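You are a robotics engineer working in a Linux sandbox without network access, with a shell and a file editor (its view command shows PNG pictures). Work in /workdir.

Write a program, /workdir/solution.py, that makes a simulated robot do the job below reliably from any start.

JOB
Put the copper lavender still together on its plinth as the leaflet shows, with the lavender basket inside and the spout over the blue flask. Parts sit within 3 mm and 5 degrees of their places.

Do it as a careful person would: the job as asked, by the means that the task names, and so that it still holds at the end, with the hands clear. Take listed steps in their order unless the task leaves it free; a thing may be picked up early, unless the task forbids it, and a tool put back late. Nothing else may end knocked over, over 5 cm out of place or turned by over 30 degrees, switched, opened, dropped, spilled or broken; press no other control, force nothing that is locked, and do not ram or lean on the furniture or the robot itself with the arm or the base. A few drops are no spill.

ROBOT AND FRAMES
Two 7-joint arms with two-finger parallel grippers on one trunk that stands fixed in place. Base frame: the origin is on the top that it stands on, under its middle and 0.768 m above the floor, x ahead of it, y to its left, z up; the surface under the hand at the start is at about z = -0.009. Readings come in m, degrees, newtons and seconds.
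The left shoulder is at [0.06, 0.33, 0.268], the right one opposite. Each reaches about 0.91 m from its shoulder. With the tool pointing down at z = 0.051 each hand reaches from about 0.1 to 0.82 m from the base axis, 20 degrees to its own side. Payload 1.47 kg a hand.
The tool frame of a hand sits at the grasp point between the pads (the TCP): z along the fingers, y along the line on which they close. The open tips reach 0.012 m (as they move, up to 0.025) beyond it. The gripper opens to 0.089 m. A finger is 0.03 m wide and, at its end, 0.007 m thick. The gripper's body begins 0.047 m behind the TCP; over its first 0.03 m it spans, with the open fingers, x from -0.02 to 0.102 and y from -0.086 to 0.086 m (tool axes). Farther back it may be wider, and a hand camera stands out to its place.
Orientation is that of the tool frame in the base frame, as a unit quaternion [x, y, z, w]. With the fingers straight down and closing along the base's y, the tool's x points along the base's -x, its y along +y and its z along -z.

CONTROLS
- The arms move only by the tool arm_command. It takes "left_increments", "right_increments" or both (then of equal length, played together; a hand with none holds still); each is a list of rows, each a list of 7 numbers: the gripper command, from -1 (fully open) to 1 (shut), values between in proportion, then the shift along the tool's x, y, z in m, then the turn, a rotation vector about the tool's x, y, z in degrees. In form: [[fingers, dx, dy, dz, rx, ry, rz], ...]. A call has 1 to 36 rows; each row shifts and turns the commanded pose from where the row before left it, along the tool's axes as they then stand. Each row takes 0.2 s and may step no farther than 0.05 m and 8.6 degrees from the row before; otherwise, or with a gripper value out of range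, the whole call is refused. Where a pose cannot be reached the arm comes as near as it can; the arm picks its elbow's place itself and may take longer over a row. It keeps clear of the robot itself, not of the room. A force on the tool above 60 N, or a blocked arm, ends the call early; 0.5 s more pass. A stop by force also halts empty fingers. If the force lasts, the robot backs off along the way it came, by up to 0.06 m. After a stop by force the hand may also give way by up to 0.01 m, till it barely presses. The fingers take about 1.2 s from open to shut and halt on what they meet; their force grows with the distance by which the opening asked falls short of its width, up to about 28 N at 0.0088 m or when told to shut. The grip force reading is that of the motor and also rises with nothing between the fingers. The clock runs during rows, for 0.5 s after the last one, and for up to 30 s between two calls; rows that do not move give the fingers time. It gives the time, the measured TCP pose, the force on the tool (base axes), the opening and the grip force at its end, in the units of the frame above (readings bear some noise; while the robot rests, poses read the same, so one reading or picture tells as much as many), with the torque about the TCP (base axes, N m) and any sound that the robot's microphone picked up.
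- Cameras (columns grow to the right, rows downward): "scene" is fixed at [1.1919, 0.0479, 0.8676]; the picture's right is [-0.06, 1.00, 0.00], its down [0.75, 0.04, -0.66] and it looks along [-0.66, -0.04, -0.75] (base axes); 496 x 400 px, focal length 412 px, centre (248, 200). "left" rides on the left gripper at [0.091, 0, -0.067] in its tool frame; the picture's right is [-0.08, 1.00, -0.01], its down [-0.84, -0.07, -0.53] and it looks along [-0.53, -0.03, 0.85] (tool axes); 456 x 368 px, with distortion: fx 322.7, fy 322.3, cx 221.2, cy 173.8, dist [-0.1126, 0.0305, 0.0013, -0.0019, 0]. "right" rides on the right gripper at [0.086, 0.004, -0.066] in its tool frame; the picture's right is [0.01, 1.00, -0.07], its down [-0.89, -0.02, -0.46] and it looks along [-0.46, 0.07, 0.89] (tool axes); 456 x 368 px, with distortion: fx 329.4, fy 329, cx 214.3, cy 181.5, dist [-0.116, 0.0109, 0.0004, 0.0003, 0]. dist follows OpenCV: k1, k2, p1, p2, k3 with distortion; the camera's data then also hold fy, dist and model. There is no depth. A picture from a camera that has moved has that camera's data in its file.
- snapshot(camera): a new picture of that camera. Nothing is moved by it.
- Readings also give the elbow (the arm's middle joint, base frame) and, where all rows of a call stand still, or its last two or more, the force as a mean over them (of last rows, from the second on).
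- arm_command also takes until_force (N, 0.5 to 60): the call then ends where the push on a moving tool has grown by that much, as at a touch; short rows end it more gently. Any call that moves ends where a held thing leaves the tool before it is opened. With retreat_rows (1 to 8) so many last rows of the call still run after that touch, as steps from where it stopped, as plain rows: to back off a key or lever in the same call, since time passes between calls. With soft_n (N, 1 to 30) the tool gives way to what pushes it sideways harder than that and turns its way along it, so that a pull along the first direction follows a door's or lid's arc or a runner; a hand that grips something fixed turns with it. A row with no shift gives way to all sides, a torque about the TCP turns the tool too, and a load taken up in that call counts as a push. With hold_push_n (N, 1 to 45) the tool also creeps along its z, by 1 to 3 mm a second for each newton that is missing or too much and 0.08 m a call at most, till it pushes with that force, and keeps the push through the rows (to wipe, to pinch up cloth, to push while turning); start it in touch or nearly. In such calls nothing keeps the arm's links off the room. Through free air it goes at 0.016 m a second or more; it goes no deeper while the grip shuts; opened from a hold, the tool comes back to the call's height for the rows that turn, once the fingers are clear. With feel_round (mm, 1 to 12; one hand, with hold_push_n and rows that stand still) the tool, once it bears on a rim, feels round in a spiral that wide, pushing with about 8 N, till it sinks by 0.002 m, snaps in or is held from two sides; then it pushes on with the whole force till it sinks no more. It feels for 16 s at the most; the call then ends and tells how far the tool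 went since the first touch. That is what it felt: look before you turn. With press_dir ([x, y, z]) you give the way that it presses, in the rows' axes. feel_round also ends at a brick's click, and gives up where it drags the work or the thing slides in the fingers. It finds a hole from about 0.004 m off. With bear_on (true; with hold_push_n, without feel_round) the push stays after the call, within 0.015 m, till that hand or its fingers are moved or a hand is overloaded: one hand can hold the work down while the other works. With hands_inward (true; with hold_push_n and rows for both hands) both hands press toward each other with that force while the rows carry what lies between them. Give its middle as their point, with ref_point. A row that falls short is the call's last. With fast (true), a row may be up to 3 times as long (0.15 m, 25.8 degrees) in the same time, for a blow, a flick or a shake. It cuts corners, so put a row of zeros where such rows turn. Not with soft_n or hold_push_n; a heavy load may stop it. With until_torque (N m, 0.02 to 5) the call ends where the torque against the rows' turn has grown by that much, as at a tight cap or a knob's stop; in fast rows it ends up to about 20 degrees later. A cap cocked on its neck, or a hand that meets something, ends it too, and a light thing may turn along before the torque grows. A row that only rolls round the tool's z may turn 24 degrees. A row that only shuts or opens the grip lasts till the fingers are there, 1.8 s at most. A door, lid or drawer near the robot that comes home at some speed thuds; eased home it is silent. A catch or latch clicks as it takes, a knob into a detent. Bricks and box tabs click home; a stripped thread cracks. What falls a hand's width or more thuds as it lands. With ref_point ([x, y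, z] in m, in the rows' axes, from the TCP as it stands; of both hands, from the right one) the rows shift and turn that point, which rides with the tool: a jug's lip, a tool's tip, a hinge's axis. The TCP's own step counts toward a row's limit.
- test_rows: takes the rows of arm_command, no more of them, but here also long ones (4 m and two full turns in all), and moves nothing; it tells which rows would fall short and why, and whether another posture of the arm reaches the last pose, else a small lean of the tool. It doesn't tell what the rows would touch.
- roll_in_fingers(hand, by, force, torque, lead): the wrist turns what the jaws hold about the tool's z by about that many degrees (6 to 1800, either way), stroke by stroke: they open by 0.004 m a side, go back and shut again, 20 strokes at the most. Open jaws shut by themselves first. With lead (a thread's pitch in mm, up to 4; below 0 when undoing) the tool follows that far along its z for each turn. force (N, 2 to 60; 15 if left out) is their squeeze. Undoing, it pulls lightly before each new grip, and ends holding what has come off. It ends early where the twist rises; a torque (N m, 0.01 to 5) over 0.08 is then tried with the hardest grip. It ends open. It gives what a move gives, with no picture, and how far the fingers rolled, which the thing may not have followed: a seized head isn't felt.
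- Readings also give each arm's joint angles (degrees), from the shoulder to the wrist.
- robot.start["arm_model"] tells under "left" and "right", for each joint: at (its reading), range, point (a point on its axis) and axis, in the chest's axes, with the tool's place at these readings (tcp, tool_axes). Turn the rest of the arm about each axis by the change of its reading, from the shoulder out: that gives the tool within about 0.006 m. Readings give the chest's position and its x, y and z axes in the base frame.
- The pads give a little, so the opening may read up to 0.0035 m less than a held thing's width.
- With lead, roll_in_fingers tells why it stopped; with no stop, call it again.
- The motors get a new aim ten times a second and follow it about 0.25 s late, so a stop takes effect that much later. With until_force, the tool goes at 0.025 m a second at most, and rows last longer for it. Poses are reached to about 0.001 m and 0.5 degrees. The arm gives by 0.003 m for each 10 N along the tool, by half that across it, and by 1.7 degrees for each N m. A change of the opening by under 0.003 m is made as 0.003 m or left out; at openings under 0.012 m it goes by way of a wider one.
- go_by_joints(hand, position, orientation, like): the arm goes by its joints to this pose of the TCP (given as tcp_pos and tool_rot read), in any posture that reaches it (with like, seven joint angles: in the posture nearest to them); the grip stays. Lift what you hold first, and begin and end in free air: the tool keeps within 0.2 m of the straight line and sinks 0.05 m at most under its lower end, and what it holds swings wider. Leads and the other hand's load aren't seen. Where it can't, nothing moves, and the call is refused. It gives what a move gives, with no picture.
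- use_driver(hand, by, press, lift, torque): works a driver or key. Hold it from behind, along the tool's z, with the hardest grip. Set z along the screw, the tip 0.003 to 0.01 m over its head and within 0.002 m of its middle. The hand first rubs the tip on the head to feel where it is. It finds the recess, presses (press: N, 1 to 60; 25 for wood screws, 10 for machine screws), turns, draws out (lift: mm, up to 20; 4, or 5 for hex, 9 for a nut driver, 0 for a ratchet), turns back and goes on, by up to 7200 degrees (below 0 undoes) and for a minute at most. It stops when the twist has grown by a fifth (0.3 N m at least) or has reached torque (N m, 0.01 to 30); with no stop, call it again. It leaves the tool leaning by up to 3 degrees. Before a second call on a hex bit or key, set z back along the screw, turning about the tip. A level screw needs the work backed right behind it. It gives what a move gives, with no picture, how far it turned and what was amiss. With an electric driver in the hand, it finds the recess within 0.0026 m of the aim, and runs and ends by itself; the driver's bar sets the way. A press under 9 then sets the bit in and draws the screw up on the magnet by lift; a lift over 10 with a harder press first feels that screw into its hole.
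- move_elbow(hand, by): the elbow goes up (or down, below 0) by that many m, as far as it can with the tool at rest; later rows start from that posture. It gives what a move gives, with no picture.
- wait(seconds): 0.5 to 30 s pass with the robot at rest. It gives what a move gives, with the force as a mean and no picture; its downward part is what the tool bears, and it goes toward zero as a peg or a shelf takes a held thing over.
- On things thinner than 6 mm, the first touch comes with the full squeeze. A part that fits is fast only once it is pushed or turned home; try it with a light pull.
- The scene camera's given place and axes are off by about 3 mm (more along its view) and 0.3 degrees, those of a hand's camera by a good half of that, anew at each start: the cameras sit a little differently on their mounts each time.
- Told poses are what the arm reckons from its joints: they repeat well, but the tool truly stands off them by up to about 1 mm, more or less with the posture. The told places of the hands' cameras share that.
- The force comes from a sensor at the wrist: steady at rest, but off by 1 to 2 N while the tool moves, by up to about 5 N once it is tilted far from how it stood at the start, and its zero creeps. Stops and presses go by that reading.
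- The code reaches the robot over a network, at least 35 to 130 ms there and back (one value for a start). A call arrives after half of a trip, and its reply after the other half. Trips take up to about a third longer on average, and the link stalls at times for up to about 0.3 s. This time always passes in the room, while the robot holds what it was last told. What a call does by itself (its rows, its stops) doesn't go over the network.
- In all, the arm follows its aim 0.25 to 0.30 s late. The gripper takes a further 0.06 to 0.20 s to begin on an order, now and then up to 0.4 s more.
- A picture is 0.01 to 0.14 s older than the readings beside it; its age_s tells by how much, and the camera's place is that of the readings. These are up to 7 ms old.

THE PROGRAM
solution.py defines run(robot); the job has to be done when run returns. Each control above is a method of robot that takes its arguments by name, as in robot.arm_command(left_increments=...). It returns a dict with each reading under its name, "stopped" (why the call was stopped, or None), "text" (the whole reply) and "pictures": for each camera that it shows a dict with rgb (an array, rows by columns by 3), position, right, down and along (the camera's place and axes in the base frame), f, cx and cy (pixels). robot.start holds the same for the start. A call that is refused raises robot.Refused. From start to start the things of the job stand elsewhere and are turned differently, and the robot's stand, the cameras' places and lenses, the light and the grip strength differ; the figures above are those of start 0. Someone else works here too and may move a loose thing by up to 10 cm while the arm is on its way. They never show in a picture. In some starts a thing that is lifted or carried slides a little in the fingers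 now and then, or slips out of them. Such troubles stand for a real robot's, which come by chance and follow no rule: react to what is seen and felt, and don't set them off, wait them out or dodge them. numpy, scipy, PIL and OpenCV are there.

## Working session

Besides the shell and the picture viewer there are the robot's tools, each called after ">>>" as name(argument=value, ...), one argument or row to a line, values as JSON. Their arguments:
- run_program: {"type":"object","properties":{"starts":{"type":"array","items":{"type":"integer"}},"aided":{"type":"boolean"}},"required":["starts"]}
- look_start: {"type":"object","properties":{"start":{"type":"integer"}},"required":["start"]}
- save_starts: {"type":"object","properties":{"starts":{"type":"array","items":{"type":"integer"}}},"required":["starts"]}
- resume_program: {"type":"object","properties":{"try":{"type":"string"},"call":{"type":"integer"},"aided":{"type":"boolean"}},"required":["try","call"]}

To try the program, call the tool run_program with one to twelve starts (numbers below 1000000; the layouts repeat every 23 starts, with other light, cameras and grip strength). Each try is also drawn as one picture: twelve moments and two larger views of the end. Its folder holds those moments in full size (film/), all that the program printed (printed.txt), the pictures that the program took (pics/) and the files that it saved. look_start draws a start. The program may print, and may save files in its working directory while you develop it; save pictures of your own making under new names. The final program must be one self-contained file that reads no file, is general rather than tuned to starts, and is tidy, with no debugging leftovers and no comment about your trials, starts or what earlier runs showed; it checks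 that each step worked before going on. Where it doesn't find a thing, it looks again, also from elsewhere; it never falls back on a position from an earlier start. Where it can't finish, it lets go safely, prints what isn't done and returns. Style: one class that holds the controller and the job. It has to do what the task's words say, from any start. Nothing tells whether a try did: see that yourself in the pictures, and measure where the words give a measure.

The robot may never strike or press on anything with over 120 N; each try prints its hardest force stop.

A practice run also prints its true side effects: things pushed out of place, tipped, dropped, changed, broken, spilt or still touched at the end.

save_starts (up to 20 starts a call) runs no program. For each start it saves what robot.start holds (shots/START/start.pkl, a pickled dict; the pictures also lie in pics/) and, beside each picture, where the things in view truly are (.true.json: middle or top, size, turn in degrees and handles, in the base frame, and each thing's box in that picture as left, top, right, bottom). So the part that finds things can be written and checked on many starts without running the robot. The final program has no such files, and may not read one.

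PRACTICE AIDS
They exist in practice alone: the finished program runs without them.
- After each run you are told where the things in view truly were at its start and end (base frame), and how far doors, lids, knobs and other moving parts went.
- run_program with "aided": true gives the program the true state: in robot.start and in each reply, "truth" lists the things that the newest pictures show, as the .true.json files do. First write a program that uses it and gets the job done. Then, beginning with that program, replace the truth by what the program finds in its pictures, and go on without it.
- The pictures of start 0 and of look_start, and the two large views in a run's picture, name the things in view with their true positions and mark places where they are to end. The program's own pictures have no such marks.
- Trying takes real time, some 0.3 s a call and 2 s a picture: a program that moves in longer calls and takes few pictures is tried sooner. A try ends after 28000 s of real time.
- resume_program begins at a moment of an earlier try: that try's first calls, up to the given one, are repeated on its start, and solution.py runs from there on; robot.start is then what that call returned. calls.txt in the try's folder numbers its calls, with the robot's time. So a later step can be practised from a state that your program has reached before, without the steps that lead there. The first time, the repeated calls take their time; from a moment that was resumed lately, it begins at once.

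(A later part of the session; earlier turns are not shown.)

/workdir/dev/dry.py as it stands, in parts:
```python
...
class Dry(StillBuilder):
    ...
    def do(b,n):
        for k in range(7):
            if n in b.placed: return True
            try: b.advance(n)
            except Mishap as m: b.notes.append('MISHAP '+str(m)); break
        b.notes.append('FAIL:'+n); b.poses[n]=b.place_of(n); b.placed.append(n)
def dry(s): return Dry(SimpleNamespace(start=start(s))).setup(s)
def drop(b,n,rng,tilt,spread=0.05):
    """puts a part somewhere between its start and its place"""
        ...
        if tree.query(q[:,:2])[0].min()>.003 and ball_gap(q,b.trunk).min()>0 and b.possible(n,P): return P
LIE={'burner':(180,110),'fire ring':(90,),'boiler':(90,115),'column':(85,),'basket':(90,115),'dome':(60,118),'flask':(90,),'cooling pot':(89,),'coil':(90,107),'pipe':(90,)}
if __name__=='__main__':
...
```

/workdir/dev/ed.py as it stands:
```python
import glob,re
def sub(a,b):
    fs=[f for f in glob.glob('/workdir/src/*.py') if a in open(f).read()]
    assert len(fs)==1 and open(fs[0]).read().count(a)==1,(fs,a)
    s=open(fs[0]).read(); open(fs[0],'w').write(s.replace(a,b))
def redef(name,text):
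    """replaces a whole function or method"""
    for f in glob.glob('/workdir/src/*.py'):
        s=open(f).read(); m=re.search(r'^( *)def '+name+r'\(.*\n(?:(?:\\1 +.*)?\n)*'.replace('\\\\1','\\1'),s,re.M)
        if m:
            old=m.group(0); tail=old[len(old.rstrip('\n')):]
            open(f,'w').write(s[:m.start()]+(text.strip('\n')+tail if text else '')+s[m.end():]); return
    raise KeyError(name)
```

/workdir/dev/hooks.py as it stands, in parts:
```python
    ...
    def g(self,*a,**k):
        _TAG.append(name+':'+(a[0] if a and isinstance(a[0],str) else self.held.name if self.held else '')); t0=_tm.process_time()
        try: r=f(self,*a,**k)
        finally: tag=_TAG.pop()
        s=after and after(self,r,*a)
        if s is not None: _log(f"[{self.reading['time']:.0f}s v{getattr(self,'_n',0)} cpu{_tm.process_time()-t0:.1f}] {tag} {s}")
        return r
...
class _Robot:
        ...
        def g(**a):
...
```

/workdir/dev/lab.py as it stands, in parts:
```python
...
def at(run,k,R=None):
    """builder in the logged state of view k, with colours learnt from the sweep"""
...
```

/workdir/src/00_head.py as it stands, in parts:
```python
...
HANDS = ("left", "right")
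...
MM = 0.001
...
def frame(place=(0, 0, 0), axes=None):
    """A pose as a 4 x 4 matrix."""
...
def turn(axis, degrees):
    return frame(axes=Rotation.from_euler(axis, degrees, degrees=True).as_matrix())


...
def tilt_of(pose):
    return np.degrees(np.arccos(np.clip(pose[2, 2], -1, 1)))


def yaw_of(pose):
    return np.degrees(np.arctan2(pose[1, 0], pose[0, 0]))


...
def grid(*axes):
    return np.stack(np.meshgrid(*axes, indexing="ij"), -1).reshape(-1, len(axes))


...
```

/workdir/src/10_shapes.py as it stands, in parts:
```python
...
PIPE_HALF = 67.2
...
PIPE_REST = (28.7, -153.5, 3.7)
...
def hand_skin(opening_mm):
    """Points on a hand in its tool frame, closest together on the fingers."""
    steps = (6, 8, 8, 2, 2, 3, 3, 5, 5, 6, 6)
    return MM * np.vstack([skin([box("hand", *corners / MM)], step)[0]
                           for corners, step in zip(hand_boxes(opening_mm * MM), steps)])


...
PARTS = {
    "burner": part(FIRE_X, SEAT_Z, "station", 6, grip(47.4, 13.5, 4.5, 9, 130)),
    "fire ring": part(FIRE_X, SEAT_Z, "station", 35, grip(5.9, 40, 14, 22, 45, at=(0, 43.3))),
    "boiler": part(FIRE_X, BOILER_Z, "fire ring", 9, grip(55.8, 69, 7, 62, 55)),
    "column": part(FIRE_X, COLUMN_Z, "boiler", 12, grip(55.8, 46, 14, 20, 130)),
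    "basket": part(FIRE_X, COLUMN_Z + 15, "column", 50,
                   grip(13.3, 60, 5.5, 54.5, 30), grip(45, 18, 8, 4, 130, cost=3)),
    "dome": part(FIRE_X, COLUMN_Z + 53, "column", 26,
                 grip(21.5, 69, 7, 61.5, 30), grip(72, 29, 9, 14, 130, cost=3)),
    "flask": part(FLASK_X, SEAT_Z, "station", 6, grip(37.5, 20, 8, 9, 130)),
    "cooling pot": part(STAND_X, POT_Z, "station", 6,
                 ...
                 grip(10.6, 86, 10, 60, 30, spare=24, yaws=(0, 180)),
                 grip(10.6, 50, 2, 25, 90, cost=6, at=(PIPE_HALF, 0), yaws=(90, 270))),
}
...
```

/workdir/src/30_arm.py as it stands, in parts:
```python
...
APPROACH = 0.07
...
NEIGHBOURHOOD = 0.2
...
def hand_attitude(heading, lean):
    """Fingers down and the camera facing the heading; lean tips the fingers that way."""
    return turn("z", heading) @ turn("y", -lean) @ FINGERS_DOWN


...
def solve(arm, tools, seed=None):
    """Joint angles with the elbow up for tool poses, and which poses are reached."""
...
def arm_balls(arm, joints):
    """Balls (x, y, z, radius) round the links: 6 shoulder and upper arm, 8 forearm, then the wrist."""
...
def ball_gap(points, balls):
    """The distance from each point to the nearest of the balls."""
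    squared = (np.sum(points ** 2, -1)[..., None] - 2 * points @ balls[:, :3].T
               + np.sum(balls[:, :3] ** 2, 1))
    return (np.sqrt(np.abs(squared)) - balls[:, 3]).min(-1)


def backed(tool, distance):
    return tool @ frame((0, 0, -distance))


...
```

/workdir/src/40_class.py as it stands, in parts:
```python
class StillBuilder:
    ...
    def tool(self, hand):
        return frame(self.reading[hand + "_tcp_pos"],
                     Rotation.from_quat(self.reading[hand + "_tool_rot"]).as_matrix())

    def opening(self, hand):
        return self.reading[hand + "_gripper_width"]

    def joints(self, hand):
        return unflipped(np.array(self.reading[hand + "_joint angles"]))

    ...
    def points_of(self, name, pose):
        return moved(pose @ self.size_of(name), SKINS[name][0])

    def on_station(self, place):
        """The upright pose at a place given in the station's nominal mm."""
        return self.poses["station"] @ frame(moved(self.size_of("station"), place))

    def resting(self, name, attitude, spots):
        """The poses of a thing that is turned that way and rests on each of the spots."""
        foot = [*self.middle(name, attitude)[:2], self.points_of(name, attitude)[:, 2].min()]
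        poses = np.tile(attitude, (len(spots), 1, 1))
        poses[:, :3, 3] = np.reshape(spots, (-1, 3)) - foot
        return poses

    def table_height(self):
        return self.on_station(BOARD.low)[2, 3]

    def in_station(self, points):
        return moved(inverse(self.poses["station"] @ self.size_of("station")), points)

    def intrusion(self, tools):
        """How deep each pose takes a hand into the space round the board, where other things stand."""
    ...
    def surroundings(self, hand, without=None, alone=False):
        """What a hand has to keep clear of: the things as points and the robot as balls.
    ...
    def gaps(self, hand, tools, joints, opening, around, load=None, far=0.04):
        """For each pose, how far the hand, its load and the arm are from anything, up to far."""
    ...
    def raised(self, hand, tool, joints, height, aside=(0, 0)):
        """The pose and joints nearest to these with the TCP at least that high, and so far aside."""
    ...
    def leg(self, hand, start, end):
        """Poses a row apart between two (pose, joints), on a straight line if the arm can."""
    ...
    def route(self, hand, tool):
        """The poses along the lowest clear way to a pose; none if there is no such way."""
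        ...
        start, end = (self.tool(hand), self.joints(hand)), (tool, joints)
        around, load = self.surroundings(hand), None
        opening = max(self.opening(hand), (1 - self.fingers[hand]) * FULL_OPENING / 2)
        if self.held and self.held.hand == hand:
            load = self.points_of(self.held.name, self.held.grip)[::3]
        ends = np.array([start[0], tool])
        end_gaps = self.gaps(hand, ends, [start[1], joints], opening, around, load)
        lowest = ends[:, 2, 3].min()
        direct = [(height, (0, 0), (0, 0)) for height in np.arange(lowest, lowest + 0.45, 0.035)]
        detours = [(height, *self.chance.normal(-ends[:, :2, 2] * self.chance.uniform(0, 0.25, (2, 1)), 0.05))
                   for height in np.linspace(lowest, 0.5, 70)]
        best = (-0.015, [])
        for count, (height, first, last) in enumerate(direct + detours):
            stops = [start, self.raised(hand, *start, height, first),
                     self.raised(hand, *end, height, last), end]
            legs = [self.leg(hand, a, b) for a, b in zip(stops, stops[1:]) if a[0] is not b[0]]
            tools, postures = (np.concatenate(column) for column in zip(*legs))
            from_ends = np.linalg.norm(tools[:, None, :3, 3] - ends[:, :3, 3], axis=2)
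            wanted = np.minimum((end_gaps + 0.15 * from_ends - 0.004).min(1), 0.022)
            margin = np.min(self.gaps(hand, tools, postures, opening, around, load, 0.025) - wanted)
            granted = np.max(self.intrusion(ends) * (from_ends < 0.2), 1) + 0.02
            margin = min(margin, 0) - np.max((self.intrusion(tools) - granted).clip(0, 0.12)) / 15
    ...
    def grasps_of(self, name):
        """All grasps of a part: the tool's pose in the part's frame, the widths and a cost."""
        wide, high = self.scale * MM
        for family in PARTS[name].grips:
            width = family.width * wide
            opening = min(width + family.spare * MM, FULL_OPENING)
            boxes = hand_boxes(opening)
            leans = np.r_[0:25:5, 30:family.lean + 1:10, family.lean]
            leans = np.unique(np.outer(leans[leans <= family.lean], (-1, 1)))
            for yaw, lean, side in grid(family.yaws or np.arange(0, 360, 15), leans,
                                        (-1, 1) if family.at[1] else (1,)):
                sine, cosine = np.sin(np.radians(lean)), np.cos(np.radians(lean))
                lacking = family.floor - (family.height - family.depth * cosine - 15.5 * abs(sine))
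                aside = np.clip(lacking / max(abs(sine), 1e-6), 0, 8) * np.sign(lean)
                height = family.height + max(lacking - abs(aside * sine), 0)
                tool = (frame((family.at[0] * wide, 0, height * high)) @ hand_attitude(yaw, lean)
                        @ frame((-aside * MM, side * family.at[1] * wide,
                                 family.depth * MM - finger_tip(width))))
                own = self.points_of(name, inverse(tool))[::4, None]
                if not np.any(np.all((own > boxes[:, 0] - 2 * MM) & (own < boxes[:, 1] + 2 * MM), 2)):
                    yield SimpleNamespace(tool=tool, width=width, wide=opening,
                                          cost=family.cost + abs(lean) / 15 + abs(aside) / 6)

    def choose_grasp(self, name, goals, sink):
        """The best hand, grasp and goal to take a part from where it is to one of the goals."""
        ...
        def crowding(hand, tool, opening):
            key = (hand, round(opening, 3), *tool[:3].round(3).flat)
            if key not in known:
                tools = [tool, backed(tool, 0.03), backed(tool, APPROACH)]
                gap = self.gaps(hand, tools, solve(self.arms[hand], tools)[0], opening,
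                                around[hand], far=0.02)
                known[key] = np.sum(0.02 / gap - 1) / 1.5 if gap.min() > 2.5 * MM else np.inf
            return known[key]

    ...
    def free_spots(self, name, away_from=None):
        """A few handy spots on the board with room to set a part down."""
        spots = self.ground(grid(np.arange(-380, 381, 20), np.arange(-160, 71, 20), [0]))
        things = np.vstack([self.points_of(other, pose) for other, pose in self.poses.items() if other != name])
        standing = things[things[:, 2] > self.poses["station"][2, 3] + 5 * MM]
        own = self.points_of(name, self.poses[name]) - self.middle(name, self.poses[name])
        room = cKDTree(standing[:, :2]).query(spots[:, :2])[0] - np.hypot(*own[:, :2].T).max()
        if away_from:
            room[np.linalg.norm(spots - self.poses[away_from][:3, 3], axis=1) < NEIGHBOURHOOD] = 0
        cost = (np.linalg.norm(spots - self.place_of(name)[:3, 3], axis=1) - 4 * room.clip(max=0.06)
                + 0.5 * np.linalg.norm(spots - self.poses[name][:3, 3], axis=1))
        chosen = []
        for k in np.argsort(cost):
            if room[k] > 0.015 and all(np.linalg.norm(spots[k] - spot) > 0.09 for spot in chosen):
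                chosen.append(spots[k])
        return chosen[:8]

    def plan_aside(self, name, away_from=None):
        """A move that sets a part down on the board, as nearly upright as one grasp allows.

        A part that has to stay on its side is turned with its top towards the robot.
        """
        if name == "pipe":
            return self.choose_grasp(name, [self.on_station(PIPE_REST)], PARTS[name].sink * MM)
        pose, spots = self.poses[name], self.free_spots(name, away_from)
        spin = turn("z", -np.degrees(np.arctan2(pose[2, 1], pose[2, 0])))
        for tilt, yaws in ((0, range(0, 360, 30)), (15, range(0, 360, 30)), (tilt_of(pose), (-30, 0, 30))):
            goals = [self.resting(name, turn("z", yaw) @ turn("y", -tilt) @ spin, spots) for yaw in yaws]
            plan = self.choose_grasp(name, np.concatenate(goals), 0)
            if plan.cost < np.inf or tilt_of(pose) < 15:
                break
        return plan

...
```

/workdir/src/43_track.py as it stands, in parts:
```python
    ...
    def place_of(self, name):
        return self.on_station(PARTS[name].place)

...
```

```bash
cd /workdir/dev && cat > e4.py <<'E'
from ed import *
redef('grip','''
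def grip(width, height, depth, floor, lean, cost=0.0, spare=16, at=(0, 0), yaws=range(0, 360, 15),
         askew=np.eye(4)):
    """A family of grasps, in the part's nominal mm.

    The pads close on that width at that height, depth back from their tips, which stay above
    floor. The hand may lean by so many degrees about its closing line and comes in with spare
    more than the width. It may be turned by any of the yaws about the part's axis, or about
    an axis that is askew to it.
    """
    return SimpleNamespace(width=width, height=height, depth=depth, floor=floor, lean=lean,
                           cost=cost, spare=spare, at=at, yaws=yaws, askew=askew)


def by_the_ends(length):
    """Grasps from foot to top, for a part that lies with its side against something."""
    return grip(length, length / 2, 5, -np.inf, 180, cost=4, yaws=(0, 180), askew=turn("x", 90))


def by_the_tube(x, z, slope):
    """Grasps with the very tips from all round a stretch of the pipe, for when it has fallen."""
    return grip(10.6, z, 4.2, -np.inf, 120, cost=6, at=(x, 0), askew=turn("y", slope))
''')
sub('''grip(55.8, 69, 7, 62, 55)),''','''grip(55.8, 69, 7, 62, 110)),''')
sub('''grip(45, 18, 8, 4, 130, cost=3)),''','''grip(45, 18, 8, 4, 130, cost=3), by_the_ends(65.4)),''')
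sub('''grip(72, 29, 9, 14, 130, cost=3)),''','''grip(72, 29, 9, 14, 130, cost=3), by_the_ends(76.7)),''')
sub('''grip(37.5, 20, 8, 9, 130)),''','''grip(37.5, 20, 8, 9, 130), by_the_ends(47.4)),''')
sub('''grip(10.6, 50, 2, 25, 90, cost=6, at=(PIPE_HALF, 0), yaws=(90, 270))),''','''by_the_tube(PIPE_HALF, 45, 0), by_the_tube(-25, 91.2, 101.4), by_the_tube(25, 81.1, 101.4)),''')
sub('''            width = family.width * wide
''','''            width = family.width * np.linalg.norm(family.askew[:3, 1] * [wide, wide, high])
''')
sub('''            for yaw, lean, side in grid(family.yaws or np.arange(0, 360, 15), leans,
                                        (-1, 1) if family.at[1] else (1,)):''','''            for yaw, lean, side in grid(family.yaws, leans, (-1, 1) if family.at[1] else (1,)):''')
sub('''(frame((family.at[0] * wide, 0, height * high)) @ hand_attitude(yaw, lean)''','''(frame((family.at[0] * wide, 0, height * high)) @ family.askew @ hand_attitude(yaw, lean)''')
sub("tools = [tool, backed(tool, 0.03), backed(tool, APPROACH)]","tools = [backed(tool, distance) for distance in (2 * MM, 0.03, APPROACH)]")
sub("room[np.linalg.norm(spots - self.poses[away_from][:3, 3], axis=1) < NEIGHBOURHOOD] = 0","room[np.linalg.norm(spots[:, :2] - self.poses[away_from][:2, 3], axis=1) < NEIGHBOURHOOD] = 0")
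sub('''        for tilt, yaws in ((0, range(0, 360, 30)), (15, range(0, 360, 30)), (tilt_of(pose), (-30, 0, 30))):
            goals = [self.resting(name, turn("z", yaw) @ turn("y", -tilt) @ spin, spots) for yaw in yaws]
            plan = self.choose_grasp(name, np.concatenate(goals), 0)
            if plan.cost < np.inf or tilt_of(pose) < 15:
''','''        for tilt in (0, 12, 25, 50 if tilt_of(pose) > 125 else tilt_of(pose)):
            yaws = range(0, 360, 30) if tilt <= 50 else (-30, 0, 30)
            goals = [self.resting(name, turn("z", yaw) @ turn("y", -tilt) @ spin, spots) for yaw in yaws]
            plan = self.choose_grasp(name, np.concatenate(goals), 0)
            if plan.cost < np.inf or tilt_of(pose) < tilt + 10:
''')
E
python3 e4.py; sed -i "s/'burner':(180,110)/'burner':(148,90)/" dry.py; export OMP_NUM_THREADS=1 OPENBLAS_NUM_THREADS=1;  (timeout 560 python3 dry.py lying 0 30 flask,pipe,basket,pipe,burner,column > /tmp/a.txt 2>&1 &  timeout 560 python3 dry.py lying 30 60 flask,pipe,basket,pipe,boiler,dome > /tmp/b.txt 2>&1; wait); cat /tmp/a.txt /tmp/b.txt | sort -k2,2 | cut -c1-160
```

```text
14 basket [652  71  28] [ 0.7 -0.7  0. ] basket:15 aside:basket/0 16s
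2 basket [718  74  24] [-0.1 -0.9 -0.4] basket:19 aside:basket/0 11s
20 basket [474 153  39] [ 0.8  0.4 -0.4] basket:15 aside:basket/0 12s
26 basket [843 165  39] [-0.9 -0.3 -0.4] basket:15 aside:basket/12 20s
32 basket [626 119  41] [-0.9 -0.2 -0.4] basket:18 aside:basket/25 72s
38 basket [801 172  32] [1.  0.2 0. ] basket:11 aside:basket/90 basket:18 aside:basket/12 59s
44 basket [680 334  36] [ 0.6 -0.7 -0.4] basket:22 aside:basket/12 21s
50 basket [522 219  40] [ 0.7 -0.6 -0.4] basket:16 aside:basket/115 basket:14 aside:basket/115 basket:16 aside:basket/12 100s
8 basket [686 432  44] [-0.8 -0.5 -0.4] basket:13 aside:basket/115 basket:14 aside:basket/12 78s
34 boiler [455 159  60] [-0.2 -1.   0. ] aside:boiler/0 9s
40 boiler [418 105  62] [ 0.8 -0.4 -0.4] boiler:10 aside:boiler/0 7s
46 boiler [672 347  66] [ 0.8  0.5 -0.4] boiler:23 aside:boiler/12 8s
10 burner [506  -5  34] [0.6 0.8 0. ] burner:inf aside:flask/0 burner:inf MISHAP no way was found to take hold of the burner FAIL:burner 70s
16 burner [568 279  29] [1.  0.1 0. ] aside:burner/12 23s
22 burner [645 -76  32] [0.4 0.9 0. ] aside:burner/0 9s
28 burner [724  -9  21] [-0.6  0.8  0. ] burner:12 aside:burner/12 21s
4 burner [695  34  32] [-0.7  0.7  0. ] burner:10 aside:burner/0 8s
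11 column [ 512 -501   34] [-0.7  0.7  0.1] column:10 aside:column/0 9s
17 column [ 585 -368   27] [0.2 1.  0.1] column:inf aside:dome/0 aside:column/0 36s
23 column [ 423 -163   29] [-0.6 -0.8  0.1] aside:column/0 8s
29 column [ 234 -361   33] [0.7 0.7 0.1] aside:column/0 11s
5 column [ 205 -116   35] [0.9 0.3 0.1] column:16 aside:column/0 13s
35 dome [ 654 -301   25] [0.9 0.  0.5] dome:9 aside:dome/0 5s
41 dome [ 452 -443   53] [ 0.6 -0.7 -0.5] dome:13 aside:dome/12 22s
47 dome [ 427 -294   15] [0.7 0.6 0.5] aside:dome/0 6s
0 flask [583  29  22] [ 0.4 -0.9  0. ] flask:17 aside:flask/25 43s
12 flask [ 742 -167   13] [-0.6  0.8  0. ] flask:19 aside:flask/25 44s
18 flask [ 623 -377   26] [-0.5  0.9  0. ] flask:14 aside:flask/12 30s
24 flask [ 523 -179   24] [-0.9 -0.4  0. ] flask:10 aside:flask/0 10s
30 flask [ 527 -127   20] [-0.  1.  0.] flask:15 aside:flask/25 48s
36 flask [659  -4  29] [-0.4 -0.9  0. ] flask:11 aside:flask/90 flask:13 aside:flask/0 49s
42 flask [672  69  25] [-0.9 -0.3  0. ] flask:18 aside:flask/0 17s
48 flask [436 -38  22] [-0.5 -0.9  0. ] flask:11 aside:flask/90 flask:11 aside:flask/0 66s
6 flask [ 359 -246   25] [1.  0.3 0. ] flask:9 aside:flask/0 12s
1 pipe [544 -33  10] [-0.1 -1.   0. ] pipe:18 aside:pipe/0 8s
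13 pipe [ 568 -145   16] [-1.  -0.2  0. ] pipe:14 8s
15 pipe [ 571 -156   14] [-0.4  0.9  0. ] pipe:inf MISHAP no way was found to take hold of the pipe FAIL:pipe 10s
19 pipe [630  32  12] [-0.9 -0.4  0. ] pipe:18 7s
21 pipe [429  73   9] [ 1.  -0.3  0. ] pipe:18 aside:pipe/0 7s
25 pipe [504 -19   8] [ 0.9 -0.5  0. ] pipe:17 aside:pipe/0 4s
27 pipe [ 611 -145   13] [0.6 0.8 0. ] pipe:19 8s
3 pipe [527 -58  12] [ 0.9 -0.5  0. ] pipe:16 aside:pipe/0 5s
31 pipe [571  23  16] [ 0.9 -0.5  0. ] pipe:17 6s
33 pipe [551 -20  15] [ 0.4 -0.9  0. ] pipe:17 6s
37 pipe [ 690 -154   11] [-1.  -0.1  0. ] pipe:inf MISHAP no way was found to take hold of the pipe FAIL:pipe 9s
39 pipe [461  66  10] [ 0.5 -0.9  0. ] pipe:inf MISHAP no way was found to take hold of the pipe FAIL:pipe 6s
43 pipe [ 676 -152   11] [-0.  1.  0.] pipe:inf MISHAP no way was found to take hold of the pipe FAIL:pipe 3s
45 pipe [ 680 -265   13] [-1.   0.3  0. ] pipe:inf MISHAP no way was found to take hold of the pipe FAIL:pipe 9s
49 pipe [656 -53  12] [-0.8  0.6  0. ] pipe:20 9s
51 pipe [ 556 -132   14] [-0.5  0.8  0. ] pipe:inf MISHAP no way was found to take hold of the pipe FAIL:pipe 8s
7 pipe [ 570 -105    7] [-0.3  0.9  0. ] pipe:inf MISHAP no way was found to take hold of the pipe FAIL:pipe 8s
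9 pipe [578  -9  13] [-1.  -0.3  0. ] pipe:18 8s
```

```bash
cd /workdir/dev && cat > g3.py <<'E'
from dry import *
for s in (7,15,37,39,43,45,51):
    rng=np.random.default_rng(s); b=dry(s%23); n='pipe'
    for o in list(PARTS)[:-1]: b.poses[o]=b.place_of(o); b.placed.append(o)
    b.poses[n]=P=drop(b,n,rng,rng.choice(LIE[n]))
    G=list(b.grasps_of(n)); O=np.array([g.tool for g in G]); picks=P@O
    print(s,len(G),'station yaw',round(yaw_of(b.poses['station'])),np.int32(b.poses['station'][:3,3]*1000),np.int32(b.in_station([P[:3,3]])[0]))
    for h in HANDS:
        ar=b.surroundings(h,without=n,alone=True); J,ok=solve(b.arms[h],picks)
        idx=[i for i in np.flatnonzero(ok&(picks[:,2,2]<-.8)) if b.gaps(h,[backed(picks[i],.002)],J[i],G[i].wide,ar)[0]>.0025]
        for i in idx:
            o=[]
            for goal in (b.place_of(n),b.on_station(PIPE_REST)):
                t=goal@O[i]; j,k=solve(b.arms[h],[t]); o+=[k[0],j[0].round().astype(int),round(b.gaps(h,[t],j,.02,ar)[0]*1000)]
            if i==idx[0] or i==idx[-1] or o[0] or o[3]: print('  ',h,len(idx),t[:3,2].round(1),t[:3,0].round(1),*o)
E
python3 g3.py
```

```text
7 1230 station yaw 47 [428  68   2] [ -29 -222    5]
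   left 2 [ 0.7 -0.7  0. ] [ 0.7  0.7 -0.2] False [-69 -31 103 166  -5 -75 131] 15 False [ -59  100   72  133 -150   35  163] -27
   left 2 [ 0.7 -0.7  0. ] [-0.7 -0.7  0.2] False [-64 -57  93 166  -6 -75 -22] 8 False [  40   29   -4  146 -150   85  105] 1
   right 1 [ 0.7 -0.7  0. ] [-0.7 -0.7  0.2] False [101  35 -29  98 -59 104 163] 7 False [ 80  57 -26  94 -63  83 163] -19
15 1237 station yaw 50 [445  11   9] [ -46 -199    5]
   left 2 [ 0.8 -0.6  0. ] [ 0.6  0.8 -0.2] False [  50  -22   -1  158 -150   47  -88] 16 False [ -46  100   76  126 -150   41  163] -24
   left 2 [ 0.8 -0.6  0. ] [-0.6 -0.8  0.2] False [  50  -22   -1  158 -150   47   92] 16 False [  60   35  -19  131 -150   73  111] -14
   right 1 [ 0.8 -0.6  0. ] [-0.6 -0.8  0.2] False [ 85  20 -11 114 -70 106 163] 16 False [ 63  47 -10 105 -81  89 163] -21
37 1244 station yaw 93 [ 503 -159    6] [  -5 -192    5]
   right 2 [-1.  -0.1 -0. ] [ 0.1 -1.   0.2] False [  20   97   85   34   28  150 -137] -18 False [ 47 100  74  34  50 150 -99] -32
   right 2 [-1.  -0.1 -0. ] [-0.1  1.  -0.2] False [ 17  98  73  34  31 150  31] -27 False [ 40 100  61  34  48 150  55] -27
39 1239 station yaw 48 [379 131   5] [   7 -101    5]
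   left 2 [ 0.7 -0.7  0. ] [ 0.7  0.7 -0.2] False [ 35   1 -26 166 -32 -75 100] 28 False [-12  67  27 136 -38 -75  70] -27
   left 2 [ 0.7 -0.7  0. ] [-0.7 -0.7  0.2] False [ 35   1 -26 166 -32 -75 -80] 28 False [ -12   66   27  136  -37  -75 -110] -28
   right 1 [ 0.7 -0.7  0. ] [ 0.7  0.7 -0.2] True [ 92  52 -17  68 -62 113  19] -30 True [ 78  69 -21  69 -61  92  32] -28
43 1239 station yaw 86 [500 -85   6] [ -53 -175    5]
   right 16 [-0.8  0.3 -0.5] [ 0.5 -0.2 -0.9] False [ 11  71  26  34  25 136  61] 15 False [ 36 100  47  34  39 150 111] -24
   right 16 [-1.   0.1 -0. ] [ 0.1  1.  -0.2] False [ 29 100  70  34  49 150  50] -15 False [ 47 100  68  34  59 150  75] -18
45 1241 station yaw 84 [ 467 -171    8] [ -69 -214    5]
   right 1 [ 1.  -0.1 -0. ] [-0.  0. -1.] True [  46   -9    9  159 -116   75  -26] 1 True [  54   45  -15  121 -128   73   -5] -61
51 1243 station yaw 40 [445  63   9] [ -40 -219    5]
```

```bash
cd /workdir/dev && cat > g4.py <<'E'
from dry import *
def parts(b,hand,tools,J,opening,ar,load):
    pts=np.vstack([hand_skin(round(opening/MM)),load])@tools[:,:3,:3].transpose(0,2,1)+tools[:,None,:3,3]
    L=arm_balls(b.arms[hand],J); lg=ar.tree.query(L[...,:3])[0]-L[...,3]
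    return np.c_[ar.tree.query(pts,distance_upper_bound=.04)[0].min(1).clip(0,.04),pts[...,2].min(1)-b.table_height(),ball_gap(pts[:,::5],ar.balls).min(1)/2,lg[:,:4].min(1)+.03,lg[:,4:].min(1)/2,(ball_gap(L[...,:3],ar.balls)-L[...,3])[:,8:].min(1)/2]*1000
old=Dry.travel
def travel(b,h,t):
    if not len(b.route(h,t)):
        J=solve(b.arms[h],[t]); print('reached',J[1],J[0].round(),b.joints(h).round(),b.tool(h)[:3,2])
        s,e=(b.tool(h),b.joints(h)),(t,J[0][0])
        stops=[s,b.raised(h,*s,.36,-b.tool(h)[:2,2]*.25),b.raised(h,*e,.36),e]
        for a,c in zip(stops,stops[1:]):
            T,Q=b.leg(h,a,c); print(np.c_[T[:,:3,3]*1000,Q,parts(b,h,T,Q,b.opening(h),b.surroundings(h),b.points_of(b.held.name,b.held.grip)[::3]),b.intrusion(T)*1000].round().astype(int)[::2])
    old(b,h,t)
Dry.travel=travel
for s in (13,16):
    b=dry(s); n='cooling pot'
    for o in list(PARTS)[:list(PARTS).index(n)]: b.poses[o]=b.place_of(o); b.placed.append(o)
    b.do(n); print(b.notes)
E
python3 g4.py
```

```text
reached [ True] [[ 38.  43.  -1.  66.  -5. 111.  -9.]] [ 57.  20.  24. 124.  74.  15.  75.] [-0.26 -0.59 -0.77]
[[ 149 -224  126   55   15   24  127   75   18   73   40   68    8   91   42   20    0]
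 [ 161 -197  173   54    4   21  132   73   26   75   40  113    7   93   42   38    0]
 [ 173 -170  219   52   -5   17  135   67   34   81   40  160    5   94   45   51    0]
 [ 185 -144  266   51  -14   14  136   59   42   88   40  207   15   95   55   68    0]
 [ 197 -117  313   49  -20   11  134   51   51   95   40  255   28   97   73   85    0]
 [ 209  -90  360   46  -25    8  130   44   60  102   40  303   43  100   95   97    0]]
[[221 -81 360  45 -22   7 127  41  65  94  40 301  51 101  94 102   0]
 [246 -62 360  44 -17   4 120  36  74  79  40 298  65 102  93 109   0]
 [271 -44 360  42 -12   3 112  30  83  65  40 296  80 104  95 115   0]
 [295 -25 360  41  -6   2 104  24  91  52  40 294  95 105  96 120   0]
 [320  -7 360  40   0   1  95  18  98  40  37 294 108 106  98 125   0]
 [344  12 360  40   6   1  87  12 106  29  32 294 119 106  97 130   0]
 [369  31 360  40  13   1  77   7 114  17  37 295 127 106  91 134   0]
 [394  49 360  40  21   0  67   1 122   6  40 297 138  97  83 136   0]
 [418  68 360  39  31  -1  53  -4 132  -6  40 301 150  86  74 138   0]]
[[436  74 334  39  36  -1  51  -7 133 -12  40 277 157  81  69 138   0]
 [445  67 282  39  36  -1  59  -6 124 -10  40 224 157  80  68 138   0]
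 [454  61 230  38  39  -1  64  -6 117 -10  25 172 157  78  63 138   0]
 [464  54 178  38  43  -1  66  -5 111  -9  16 120 160  74  54 138   0]]
[]
['cooling pot:14', 'aside:cooling pot/0']
```

```bash
cd /workdir/dev && cat > e5.py <<'E'
from ed import *
sub('''        direct = [(height, (0, 0), (0, 0)) for height in np.arange(lowest, lowest + 0.45, 0.035)]
        detours = [(height, *self.chance.normal(-ends[:, :2, 2] * self.chance.uniform(0, 0.25, (2, 1)), 0.05))
                   for height in np.linspace(lowest, 0.5, 70)]
        best = (-0.015, [])
        for count, (height, first, last) in enumerate(direct + detours):
''','''        ways = [(height, (0, 0), (0, 0)) for height in np.arange(lowest, lowest + 0.45, 0.035)]
        for height in np.linspace(lowest, 0.5, 90):
            backwards = -ends[:, :2, 2] * np.clip(height - ends[:, 2:3, 3], 0, 0.3)
            slanted, scattered = self.chance.integers(2, size=(2, 2, 1))
            ways.append((height, *self.chance.normal(slanted * backwards, scattered * 0.06)))
        best = (-0.015, [])
        for count, (height, first, last) in enumerate(ways):
''')
E
python3 e5.py; python3 g4.py | cut -c1-150; cd ..; python3 dev/build.py hooks
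```

```text
[]
['cooling pot:14', 'aside:cooling pot/0']
1953 lines
```

>>> run_program(
  starts=[24,27,6,54,9,57,60,39],
  aided=true,
)

```text
start 24: the program ran to its end; ended at 798 s after 502 calls; force stops 0; side effects: none; picture: runs/014_start24/film.png
truly, at the start (base frame, m): spirit burner middle [0.725, 0.103, 0.022], turned 90.0 degrees; iron fire ring middle [0.241, -0.082, 0.031], turned -166.0 degrees; copper boiler middle [0.658, 0.418, 0.043], turned -31.0 degrees; copper column middle [0.222, -0.318, 0.037], turned 101.0 degrees; lavender basket middle [0.764, 0.241, 0.037], turned -76.0 degrees; onion dome middle [0.385, -0.319, 0.043], turned 31.0 degrees; blue essence flask middle [0.483, -0.165, 0.029], turned 71.0 degrees; cooling pot middle [0.294, -0.218, 0.04], turned 39.0 degrees; cooling coil middle [0.549, 0.244, 0.061], turned 113.0 degrees; swan neck pipe middle [0.565, -0.023, 0.059], turned 50.0 degrees; leaflet middle [0.42, 0.482, 0.127], turned 40.0 degrees; still plinth middle [0.425, 0.055, 0.049], turned 50.0 degrees; still parts board middle [0.463, 0.024, 0.032], turned 50.0 degrees
truly, at the end (base frame, m): iron fire ring middle [0.365, -0.017, 0.048], turned 162.0 degrees; copper boiler middle [0.366, -0.018, 0.102], turned -75.0 degrees; copper column middle [0.366, -0.018, 0.159], turned 37.0 degrees; onion dome middle [0.367, -0.018, 0.217], turned 61.0 degrees; blue essence flask middle [0.504, 0.15, 0.045], turned 86.0 degrees; cooling pot middle [0.467, 0.108, 0.123], turned 51.0 degrees; cooling coil middle [0.455, 0.09, 0.148], turned 50.0 degrees; swan neck pipe middle [0.411, 0.036, 0.238], turned 50.0 degrees; leaflet middle [0.42, 0.482, 0.127], turned 40.0 degrees; pestle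 middle [0.229, -0.538, 0.074], turned 107.0 degrees

start 27: the program ran to its end; ended at 860 s after 513 calls; force stops 0; side effects: none; picture: runs/014_start27/film.png
truly, at the start (base frame, m): spirit burner middle [0.674, 0.035, 0.025], turned 101.0 degrees; iron fire ring middle [0.291, -0.123, 0.034], turned 91.0 degrees; copper boiler middle [0.825, 0.292, 0.041], turned -48.0 degrees; copper column middle [0.246, -0.335, 0.04], turned -94.0 degrees; lavender basket middle [0.684, 0.285, 0.04], turned 48.0 degrees; onion dome middle [0.366, -0.237, 0.046], turned -94.0 degrees; blue essence flask middle [0.334, -0.349, 0.032], turned 81.0 degrees; cooling pot middle [0.121, -0.203, 0.043], turned -155.0 degrees; cooling coil middle [0.605, 0.228, 0.064], turned -66.0 degrees; swan neck pipe middle [0.583, -0.082, 0.061], turned 42.0 degrees; leaflet middle [0.421, 0.404, 0.13], turned 32.0 degrees; still parts board middle [0.492, -0.024, 0.036], turned 42.0 degrees; still plinth middle [0.46, 0.011, 0.052], turned 42.0 degrees
truly, at the end (base frame, m): iron fire ring middle [0.393, -0.05, 0.051], turned 155.0 degrees; copper boiler middle [0.393, -0.049, 0.104], turned 12.0 degrees; copper column middle [0.393, -0.05, 0.162], turned -152.0 degrees; onion dome middle [0.393, -0.05, 0.219], turned -86.0 degrees; blue essence flask middle [0.548, 0.092, 0.049], turned 73.0 degrees; cooling pot middle [0.508, 0.053, 0.125], turned 39.0 degrees; cooling coil middle [0.492, 0.04, 0.15], turned 42.0 degrees; swan neck pipe middle [0.442, -0.004, 0.24], turned 42.0 degrees; leaflet middle [0.421, 0.404, 0.13], turned 32.0 degrees
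truly, parts that move: brown carton back bottom flap turns from 90 (shut) to 0 (open) degrees: 0 at the start, 0 to 0 on the way, 0 at the end

start 6: the program ran to its end; ended at 755 s after 480 calls; force stops 0; side effects: none; picture: runs/014_start6/film.png
truly, at the start (base frame, m): spirit burner middle [0.605, 0.075, 0.024], turned -127.0 degrees; iron fire ring middle [0.201, -0.013, 0.034], turned -114.0 degrees; copper boiler middle [0.745, 0.359, 0.046], turned -124.0 degrees; copper column middle [0.255, -0.33, 0.04], turned -1.0 degrees; lavender basket middle [0.597, 0.334, 0.04], turned -21.0 degrees; onion dome middle [0.328, -0.243, 0.046], turned 79.0 degrees; blue essence flask middle [0.437, -0.197, 0.031], turned 98.0 degrees; cooling pot middle [0.097, -0.175, 0.044], turned 111.0 degrees; cooling coil middle [0.634, 0.23, 0.066], turned -106.0 degrees; swan neck pipe middle [0.55, -0.037, 0.063], turned 39.0 degrees; still plinth middle [0.427, 0.067, 0.053], turned 39.0 degrees; still parts board middle [0.459, 0.028, 0.035], turned 39.0 degrees; leaflet middle [0.516, 0.482, 0.127], turned 32.0 degrees
truly, at the end (base frame, m): iron fire ring middle [0.355, 0.007, 0.052], turned -93.0 degrees; copper boiler middle [0.355, 0.008, 0.109], turned -154.0 degrees; copper column middle [0.355, 0.008, 0.171], turned -63.0 degrees; onion dome middle [0.355, 0.008, 0.232], turned 122.0 degrees; blue essence flask middle [0.524, 0.145, 0.049], turned 89.0 degrees; cooling pot middle [0.48, 0.108, 0.132], turned 40.0 degrees; cooling coil middle [0.464, 0.094, 0.158], turned 39.0 degrees; swan neck pipe middle [0.41, 0.05, 0.255], turned 39.0 degrees; leaflet middle [0.516, 0.482, 0.127], turned 32.0 degrees
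truly, parts that move: brown carton back bottom flap turns from 90 (shut) to 0 (open) degrees: 0 at the start, 0 to 0 on the way, 0 at the end

start 54: the program ran to its end; ended at 799 s after 497 calls; force stops 0; side effects: none; picture: runs/014_start54/film.png
truly, at the start (base frame, m): spirit burner middle [0.641, 0.157, 0.029], turned 0.0 degrees; iron fire ring middle [0.255, -0.089, 0.038], turned 112.0 degrees; copper boiler middle [0.803, 0.301, 0.051], turned 7.0 degrees; copper column middle [0.233, -0.251, 0.044], turned 146.0 degrees; lavender basket middle [0.706, 0.4, 0.045], turned -100.0 degrees; onion dome middle [0.36, -0.199, 0.051], turned 71.0 degrees; blue essence flask middle [0.586, -0.042, 0.036], turned -64.0 degrees; cooling pot middle [0.136, -0.22, 0.048], turned 168.0 degrees; cooling coil middle [0.545, 0.331, 0.07], turned 136.0 degrees; swan neck pipe middle [0.569, -0.002, 0.067], turned 49.0 degrees; leaflet middle [0.382, 0.477, 0.132], turned 60.0 degrees; still plinth middle [0.436, 0.077, 0.057], turned 49.0 degrees; still parts board middle [0.472, 0.046, 0.04], turned 49.0 degrees
truly, at the end (base frame, m): iron fire ring middle [0.375, 0.009, 0.056], turned 140.0 degrees; copper boiler middle [0.375, 0.01, 0.112], turned -31.0 degrees; copper column middle [0.375, 0.01, 0.173], turned 106.0 degrees; onion dome middle [0.376, 0.011, 0.233], turned 82.0 degrees; blue essence flask middle [0.515, 0.166, 0.054], turned 13.0 degrees; cooling pot middle [0.479, 0.126, 0.134], turned 48.0 degrees; cooling coil middle [0.466, 0.11, 0.16], turned 48.0 degrees; swan neck pipe middle [0.421, 0.06, 0.255], turned 48.0 degrees; leaflet middle [0.382, 0.477, 0.132], turned 60.0 degrees

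start 9: the program ran to its end; ended at 1209 s after 666 calls; force stops 0; side effects: none; picture: runs/014_start9/film.png
truly, at the start (base frame, m): spirit burner middle [0.53, 0.063, 0.025], turned -50.0 degrees; iron fire ring middle [0.143, -0.073, 0.035], turned 100.0 degrees; copper boiler middle [0.668, 0.309, 0.047], turned -98.0 degrees; copper column middle [0.141, -0.26, 0.04], turned 168.0 degrees; lavender basket middle [0.679, 0.205, 0.041], turned -79.0 degrees; onion dome middle [0.231, -0.248, 0.047], turned -9.0 degrees; blue essence flask middle [0.563, -0.02, 0.032], turned -24.0 degrees; cooling pot middle [0.067, -0.177, 0.044], turned 156.0 degrees; cooling coil middle [0.773, 0.199, 0.066], turned 111.0 degrees; swan neck pipe middle [0.509, -0.017, 0.063], turned 41.0 degrees; leaflet middle [0.432, 0.501, 0.129], turned 54.0 degrees; still plinth middle [0.382, 0.082, 0.053], turned 41.0 degrees; still parts board middle [0.415, 0.045, 0.036], turned 41.0 degrees; pestle middle [0.205, 0.579, 0.076], turned 36.0 degrees
truly, at the end (base frame, m): iron fire ring middle [0.313, 0.02, 0.052], turned 94.0 degrees; copper boiler middle [0.312, 0.019, 0.108], turned -138.0 degrees; copper column middle [0.313, 0.019, 0.168], turned 97.0 degrees; onion dome middle [0.313, 0.019, 0.227], turned -37.0 degrees; blue essence flask middle [0.475, 0.163, 0.05], turned 17.0 degrees; cooling pot middle [0.431, 0.126, 0.13], turned 41.0 degrees; cooling coil middle [0.415, 0.112, 0.155], turned 40.0 degrees; swan neck pipe middle [0.657, 0.206, 0.014], turned 7.0 degrees; leaflet middle [0.432, 0.501, 0.129], turned 54.0 degrees; pestle middle [0.205, 0.579, 0.076], turned 36.0 degrees
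truly, parts that move: brown carton back bottom flap turns from 90 (shut) to 0 (open) degrees: 0 at the start, 0 to 0 on the way, 0 at the end
Trying again: the flask does not look to be where it was.
Trying again: no way was found to take hold of the pipe.
Trying again: no way was found to take hold of the pipe.
Trying again: no way was found to take hold of the pipe.
Trying again: no way was found to take hold of the pipe.
Trying again: no way was found to take hold of the pipe.
Trying again: no way was found to take hold of the pipe.
Trying again: no way was found to take hold of the pipe.
Trying again: no way was found to take hold of the pipe.
Trying again: no way was found to take hold of the pipe.
Trying again: no way was found to take hold of the pipe.
Trying again: no way was found to take hold of the pipe.
Trying again: no way was found to take hold of the pipe.
Giving up: too many tries were needed for the pipe. Not done: pipe.

start 57: the program ran to its end; ended at 812 s after 504 calls; force stops 0; side effects: none; picture: runs/014_start57/film.png
truly, at the start (base frame, m): spirit burner middle [0.614, 0.005, 0.026], turned 159.0 degrees; iron fire ring middle [0.404, -0.393, 0.035], turned -78.0 degrees; copper boiler middle [0.409, 0.159, 0.047], turned 19.0 degrees; copper column middle [0.494, -0.517, 0.04], turned 158.0 degrees; lavender basket middle [0.633, 0.233, 0.041], turned 18.0 degrees; onion dome middle [0.549, -0.417, 0.047], turned -93.0 degrees; blue essence flask middle [0.692, -0.26, 0.015], turned -95.0 degrees; cooling pot middle [0.386, -0.484, 0.044], turned 1.0 degrees; cooling coil middle [0.58, 0.125, 0.065], turned -10.0 degrees; swan neck pipe middle [0.598, -0.123, 0.063], turned 86.0 degrees; leaflet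 middle [0.235, 0.168, 0.13], turned 86.0 degrees; still plinth middle [0.448, -0.141, 0.053], turned 86.0 degrees; still parts board middle [0.494, -0.144, 0.036], turned 86.0 degrees
truly, at the end (base frame, m): iron fire ring middle [0.443, -0.229, 0.052], turned -88.0 degrees; copper boiler middle [0.443, -0.229, 0.106], turned -28.0 degrees; copper column middle [0.443, -0.229, 0.164], turned -166.0 degrees; onion dome middle [0.443, -0.23, 0.222], turned -71.0 degrees; blue essence flask middle [0.456, -0.024, 0.049], turned 62.0 degrees; cooling pot middle [0.45, -0.079, 0.127], turned 90.0 degrees; cooling coil middle [0.449, -0.1, 0.152], turned 83.0 degrees; swan neck pipe middle [0.446, -0.165, 0.243], turned 87.0 degrees; rusk packet middle [0.213, -0.658, 0.09], turned 118.0 degrees
truly, parts that move: brown carton back bottom flap turns from 90 (shut) to 0 (open) degrees: 0 at the start, 0 to 0 on the way, 0 at the end; brown carton front bottom flap turns from 90 (shut) to 0 (open) degrees: 0 at the start, 0 to 0 on the way, 0 at the end; brown carton right bottom flap turns from 90 (shut) to 0 (open) degrees: -0 at the start, -0 to -0 on the way, -0 at the end

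start 60: the program ran to its end; ended at 809 s after 494 calls; force stops 0; side effects: none; picture: runs/014_start60/film.png
truly, at the start (base frame, m): spirit burner middle [0.713, 0.187, 0.017], turned -10.0 degrees; iron fire ring middle [0.483, -0.404, 0.032], turned -84.0 degrees; copper boiler middle [0.514, 0.188, 0.044], turned -141.0 degrees; copper column middle [0.667, -0.563, 0.038], turned -165.0 degrees; lavender basket middle [0.685, 0.103, 0.038], turned -44.0 degrees; onion dome middle [0.585, -0.407, 0.044], turned 104.0 degrees; blue essence flask middle [0.69, -0.034, 0.03], turned 124.0 degrees; cooling pot middle [0.497, -0.561, 0.041], turned 179.0 degrees; cooling coil middle [0.397, 0.165, 0.063], turned 27.0 degrees; swan neck pipe middle [0.651, -0.124, 0.06], turned 93.0 degrees; tomato jar clasp middle [0.23, -0.244, 0.117], turned to 0.0 degrees (shut 0.0, open 85.0); tomato jar lid middle [0.253, -0.293, 0.121], turned to -0.0 degrees (shut 0.0, open 115.0); still plinth middle [0.503, -0.159, 0.05], turned 93.0 degrees; leaflet middle [0.216, 0.067, 0.127], turned 96.0 degrees; tomato jar middle [0.253, -0.294, 0.054], turned -155.0 degrees; still parts board middle [0.55, -0.157, 0.033], turned 93.0 degrees
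truly, at the end (base frame, m): iron fire ring middle [0.508, -0.248, 0.049], turned -98.0 degrees; copper boiler middle [0.508, -0.248, 0.104], turned -157.0 degrees; copper column middle [0.507, -0.248, 0.162], turned -177.0 degrees; onion dome middle [0.507, -0.247, 0.221], turned 123.0 degrees; blue essence flask middle [0.498, -0.042, 0.047], turned 157.0 degrees; cooling pot middle [0.5, -0.096, 0.125], turned 91.0 degrees; cooling coil middle [0.501, -0.117, 0.15], turned 91.0 degrees; swan neck pipe middle [0.503, -0.182, 0.242], turned 93.0 degrees; rice packet middle [0.231, -0.554, 0.094], turned 34.0 degrees; tomato jar lid middle [0.253, -0.293, 0.121], turned to -0.0 degrees (shut 0.0, open 115.0); pepper mill middle [0.472, -0.7, 0.091], turned -77.0 degrees; tomato jar clasp middle [0.23, -0.244, 0.117], turned to 0.0 degrees (shut 0.0, open 85.0); tomato jar middle [0.253, -0.294, 0.054], turned -155.0 degrees
truly, parts that move: tomato jar clasp turns from 0 (shut) to 85 (open) degrees: 0 at the start, 0 to 0 on the way, 0 at the end; tomato jar lid turns from 0 (shut) to 115 (open) degrees: -0 at the start, -0 to -0 on the way, -0 at the end; brown carton back bottom flap turns from 90 (shut) to 0 (open) degrees: 0 at the start, 0 to 0 on the way, 0 at the end
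Trying again: the fingers did not close on the cooling pot as they should.

start 39: the program ran to its end; ended at 954 s after 564 calls; force stops 0; side effects: none; picture: runs/014_start39/film.png
truly, at the start (base frame, m): spirit burner middle [0.583, 0.269, 0.023], turned 10.0 degrees; iron fire ring middle [0.154, 0.002, 0.032], turned 59.0 degrees; copper boiler middle [0.566, 0.451, 0.044], turned -179.0 degrees; copper column middle [0.191, -0.279, 0.038], turned 48.0 degrees; lavender basket middle [0.767, 0.321, 0.038], turned -68.0 degrees; onion dome middle [0.341, -0.135, 0.044], turned -113.0 degrees; blue essence flask middle [0.479, -0.065, 0.03], turned -4.0 degrees; cooling pot middle [0.006, -0.148, 0.042], turned -126.0 degrees; cooling coil middle [0.692, 0.255, 0.063], turned -37.0 degrees; swan neck pipe middle [0.516, 0.047, 0.06], turned 48.0 degrees; still parts board middle [0.415, 0.098, 0.033], turned 48.0 degrees; still plinth middle [0.379, 0.131, 0.05], turned 48.0 degrees; leaflet middle [0.371, 0.539, 0.127], turned 46.0 degrees
truly, at the end (base frame, m): iron fire ring middle [0.316, 0.061, 0.049], turned 145.0 degrees; copper boiler middle [0.317, 0.061, 0.105], turned 124.0 degrees; copper column middle [0.316, 0.061, 0.164], turned 6.0 degrees; onion dome middle [0.315, 0.061, 0.224], turned -103.0 degrees; blue essence flask middle [0.462, 0.222, 0.047], turned 157.0 degrees; cooling pot middle [0.422, 0.181, 0.127], turned 49.0 degrees; cooling coil middle [0.407, 0.165, 0.152], turned 49.0 degrees; swan neck pipe middle [0.361, 0.113, 0.246], turned 49.0 degrees; leaflet middle [0.371, 0.539, 0.127], turned 46.0 degrees
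truly, parts that move: tomato jar lid turns from 0 (shut) to 115 (open) degrees: -0 at the start, -0 to -0 on the way, -0 at the end
```

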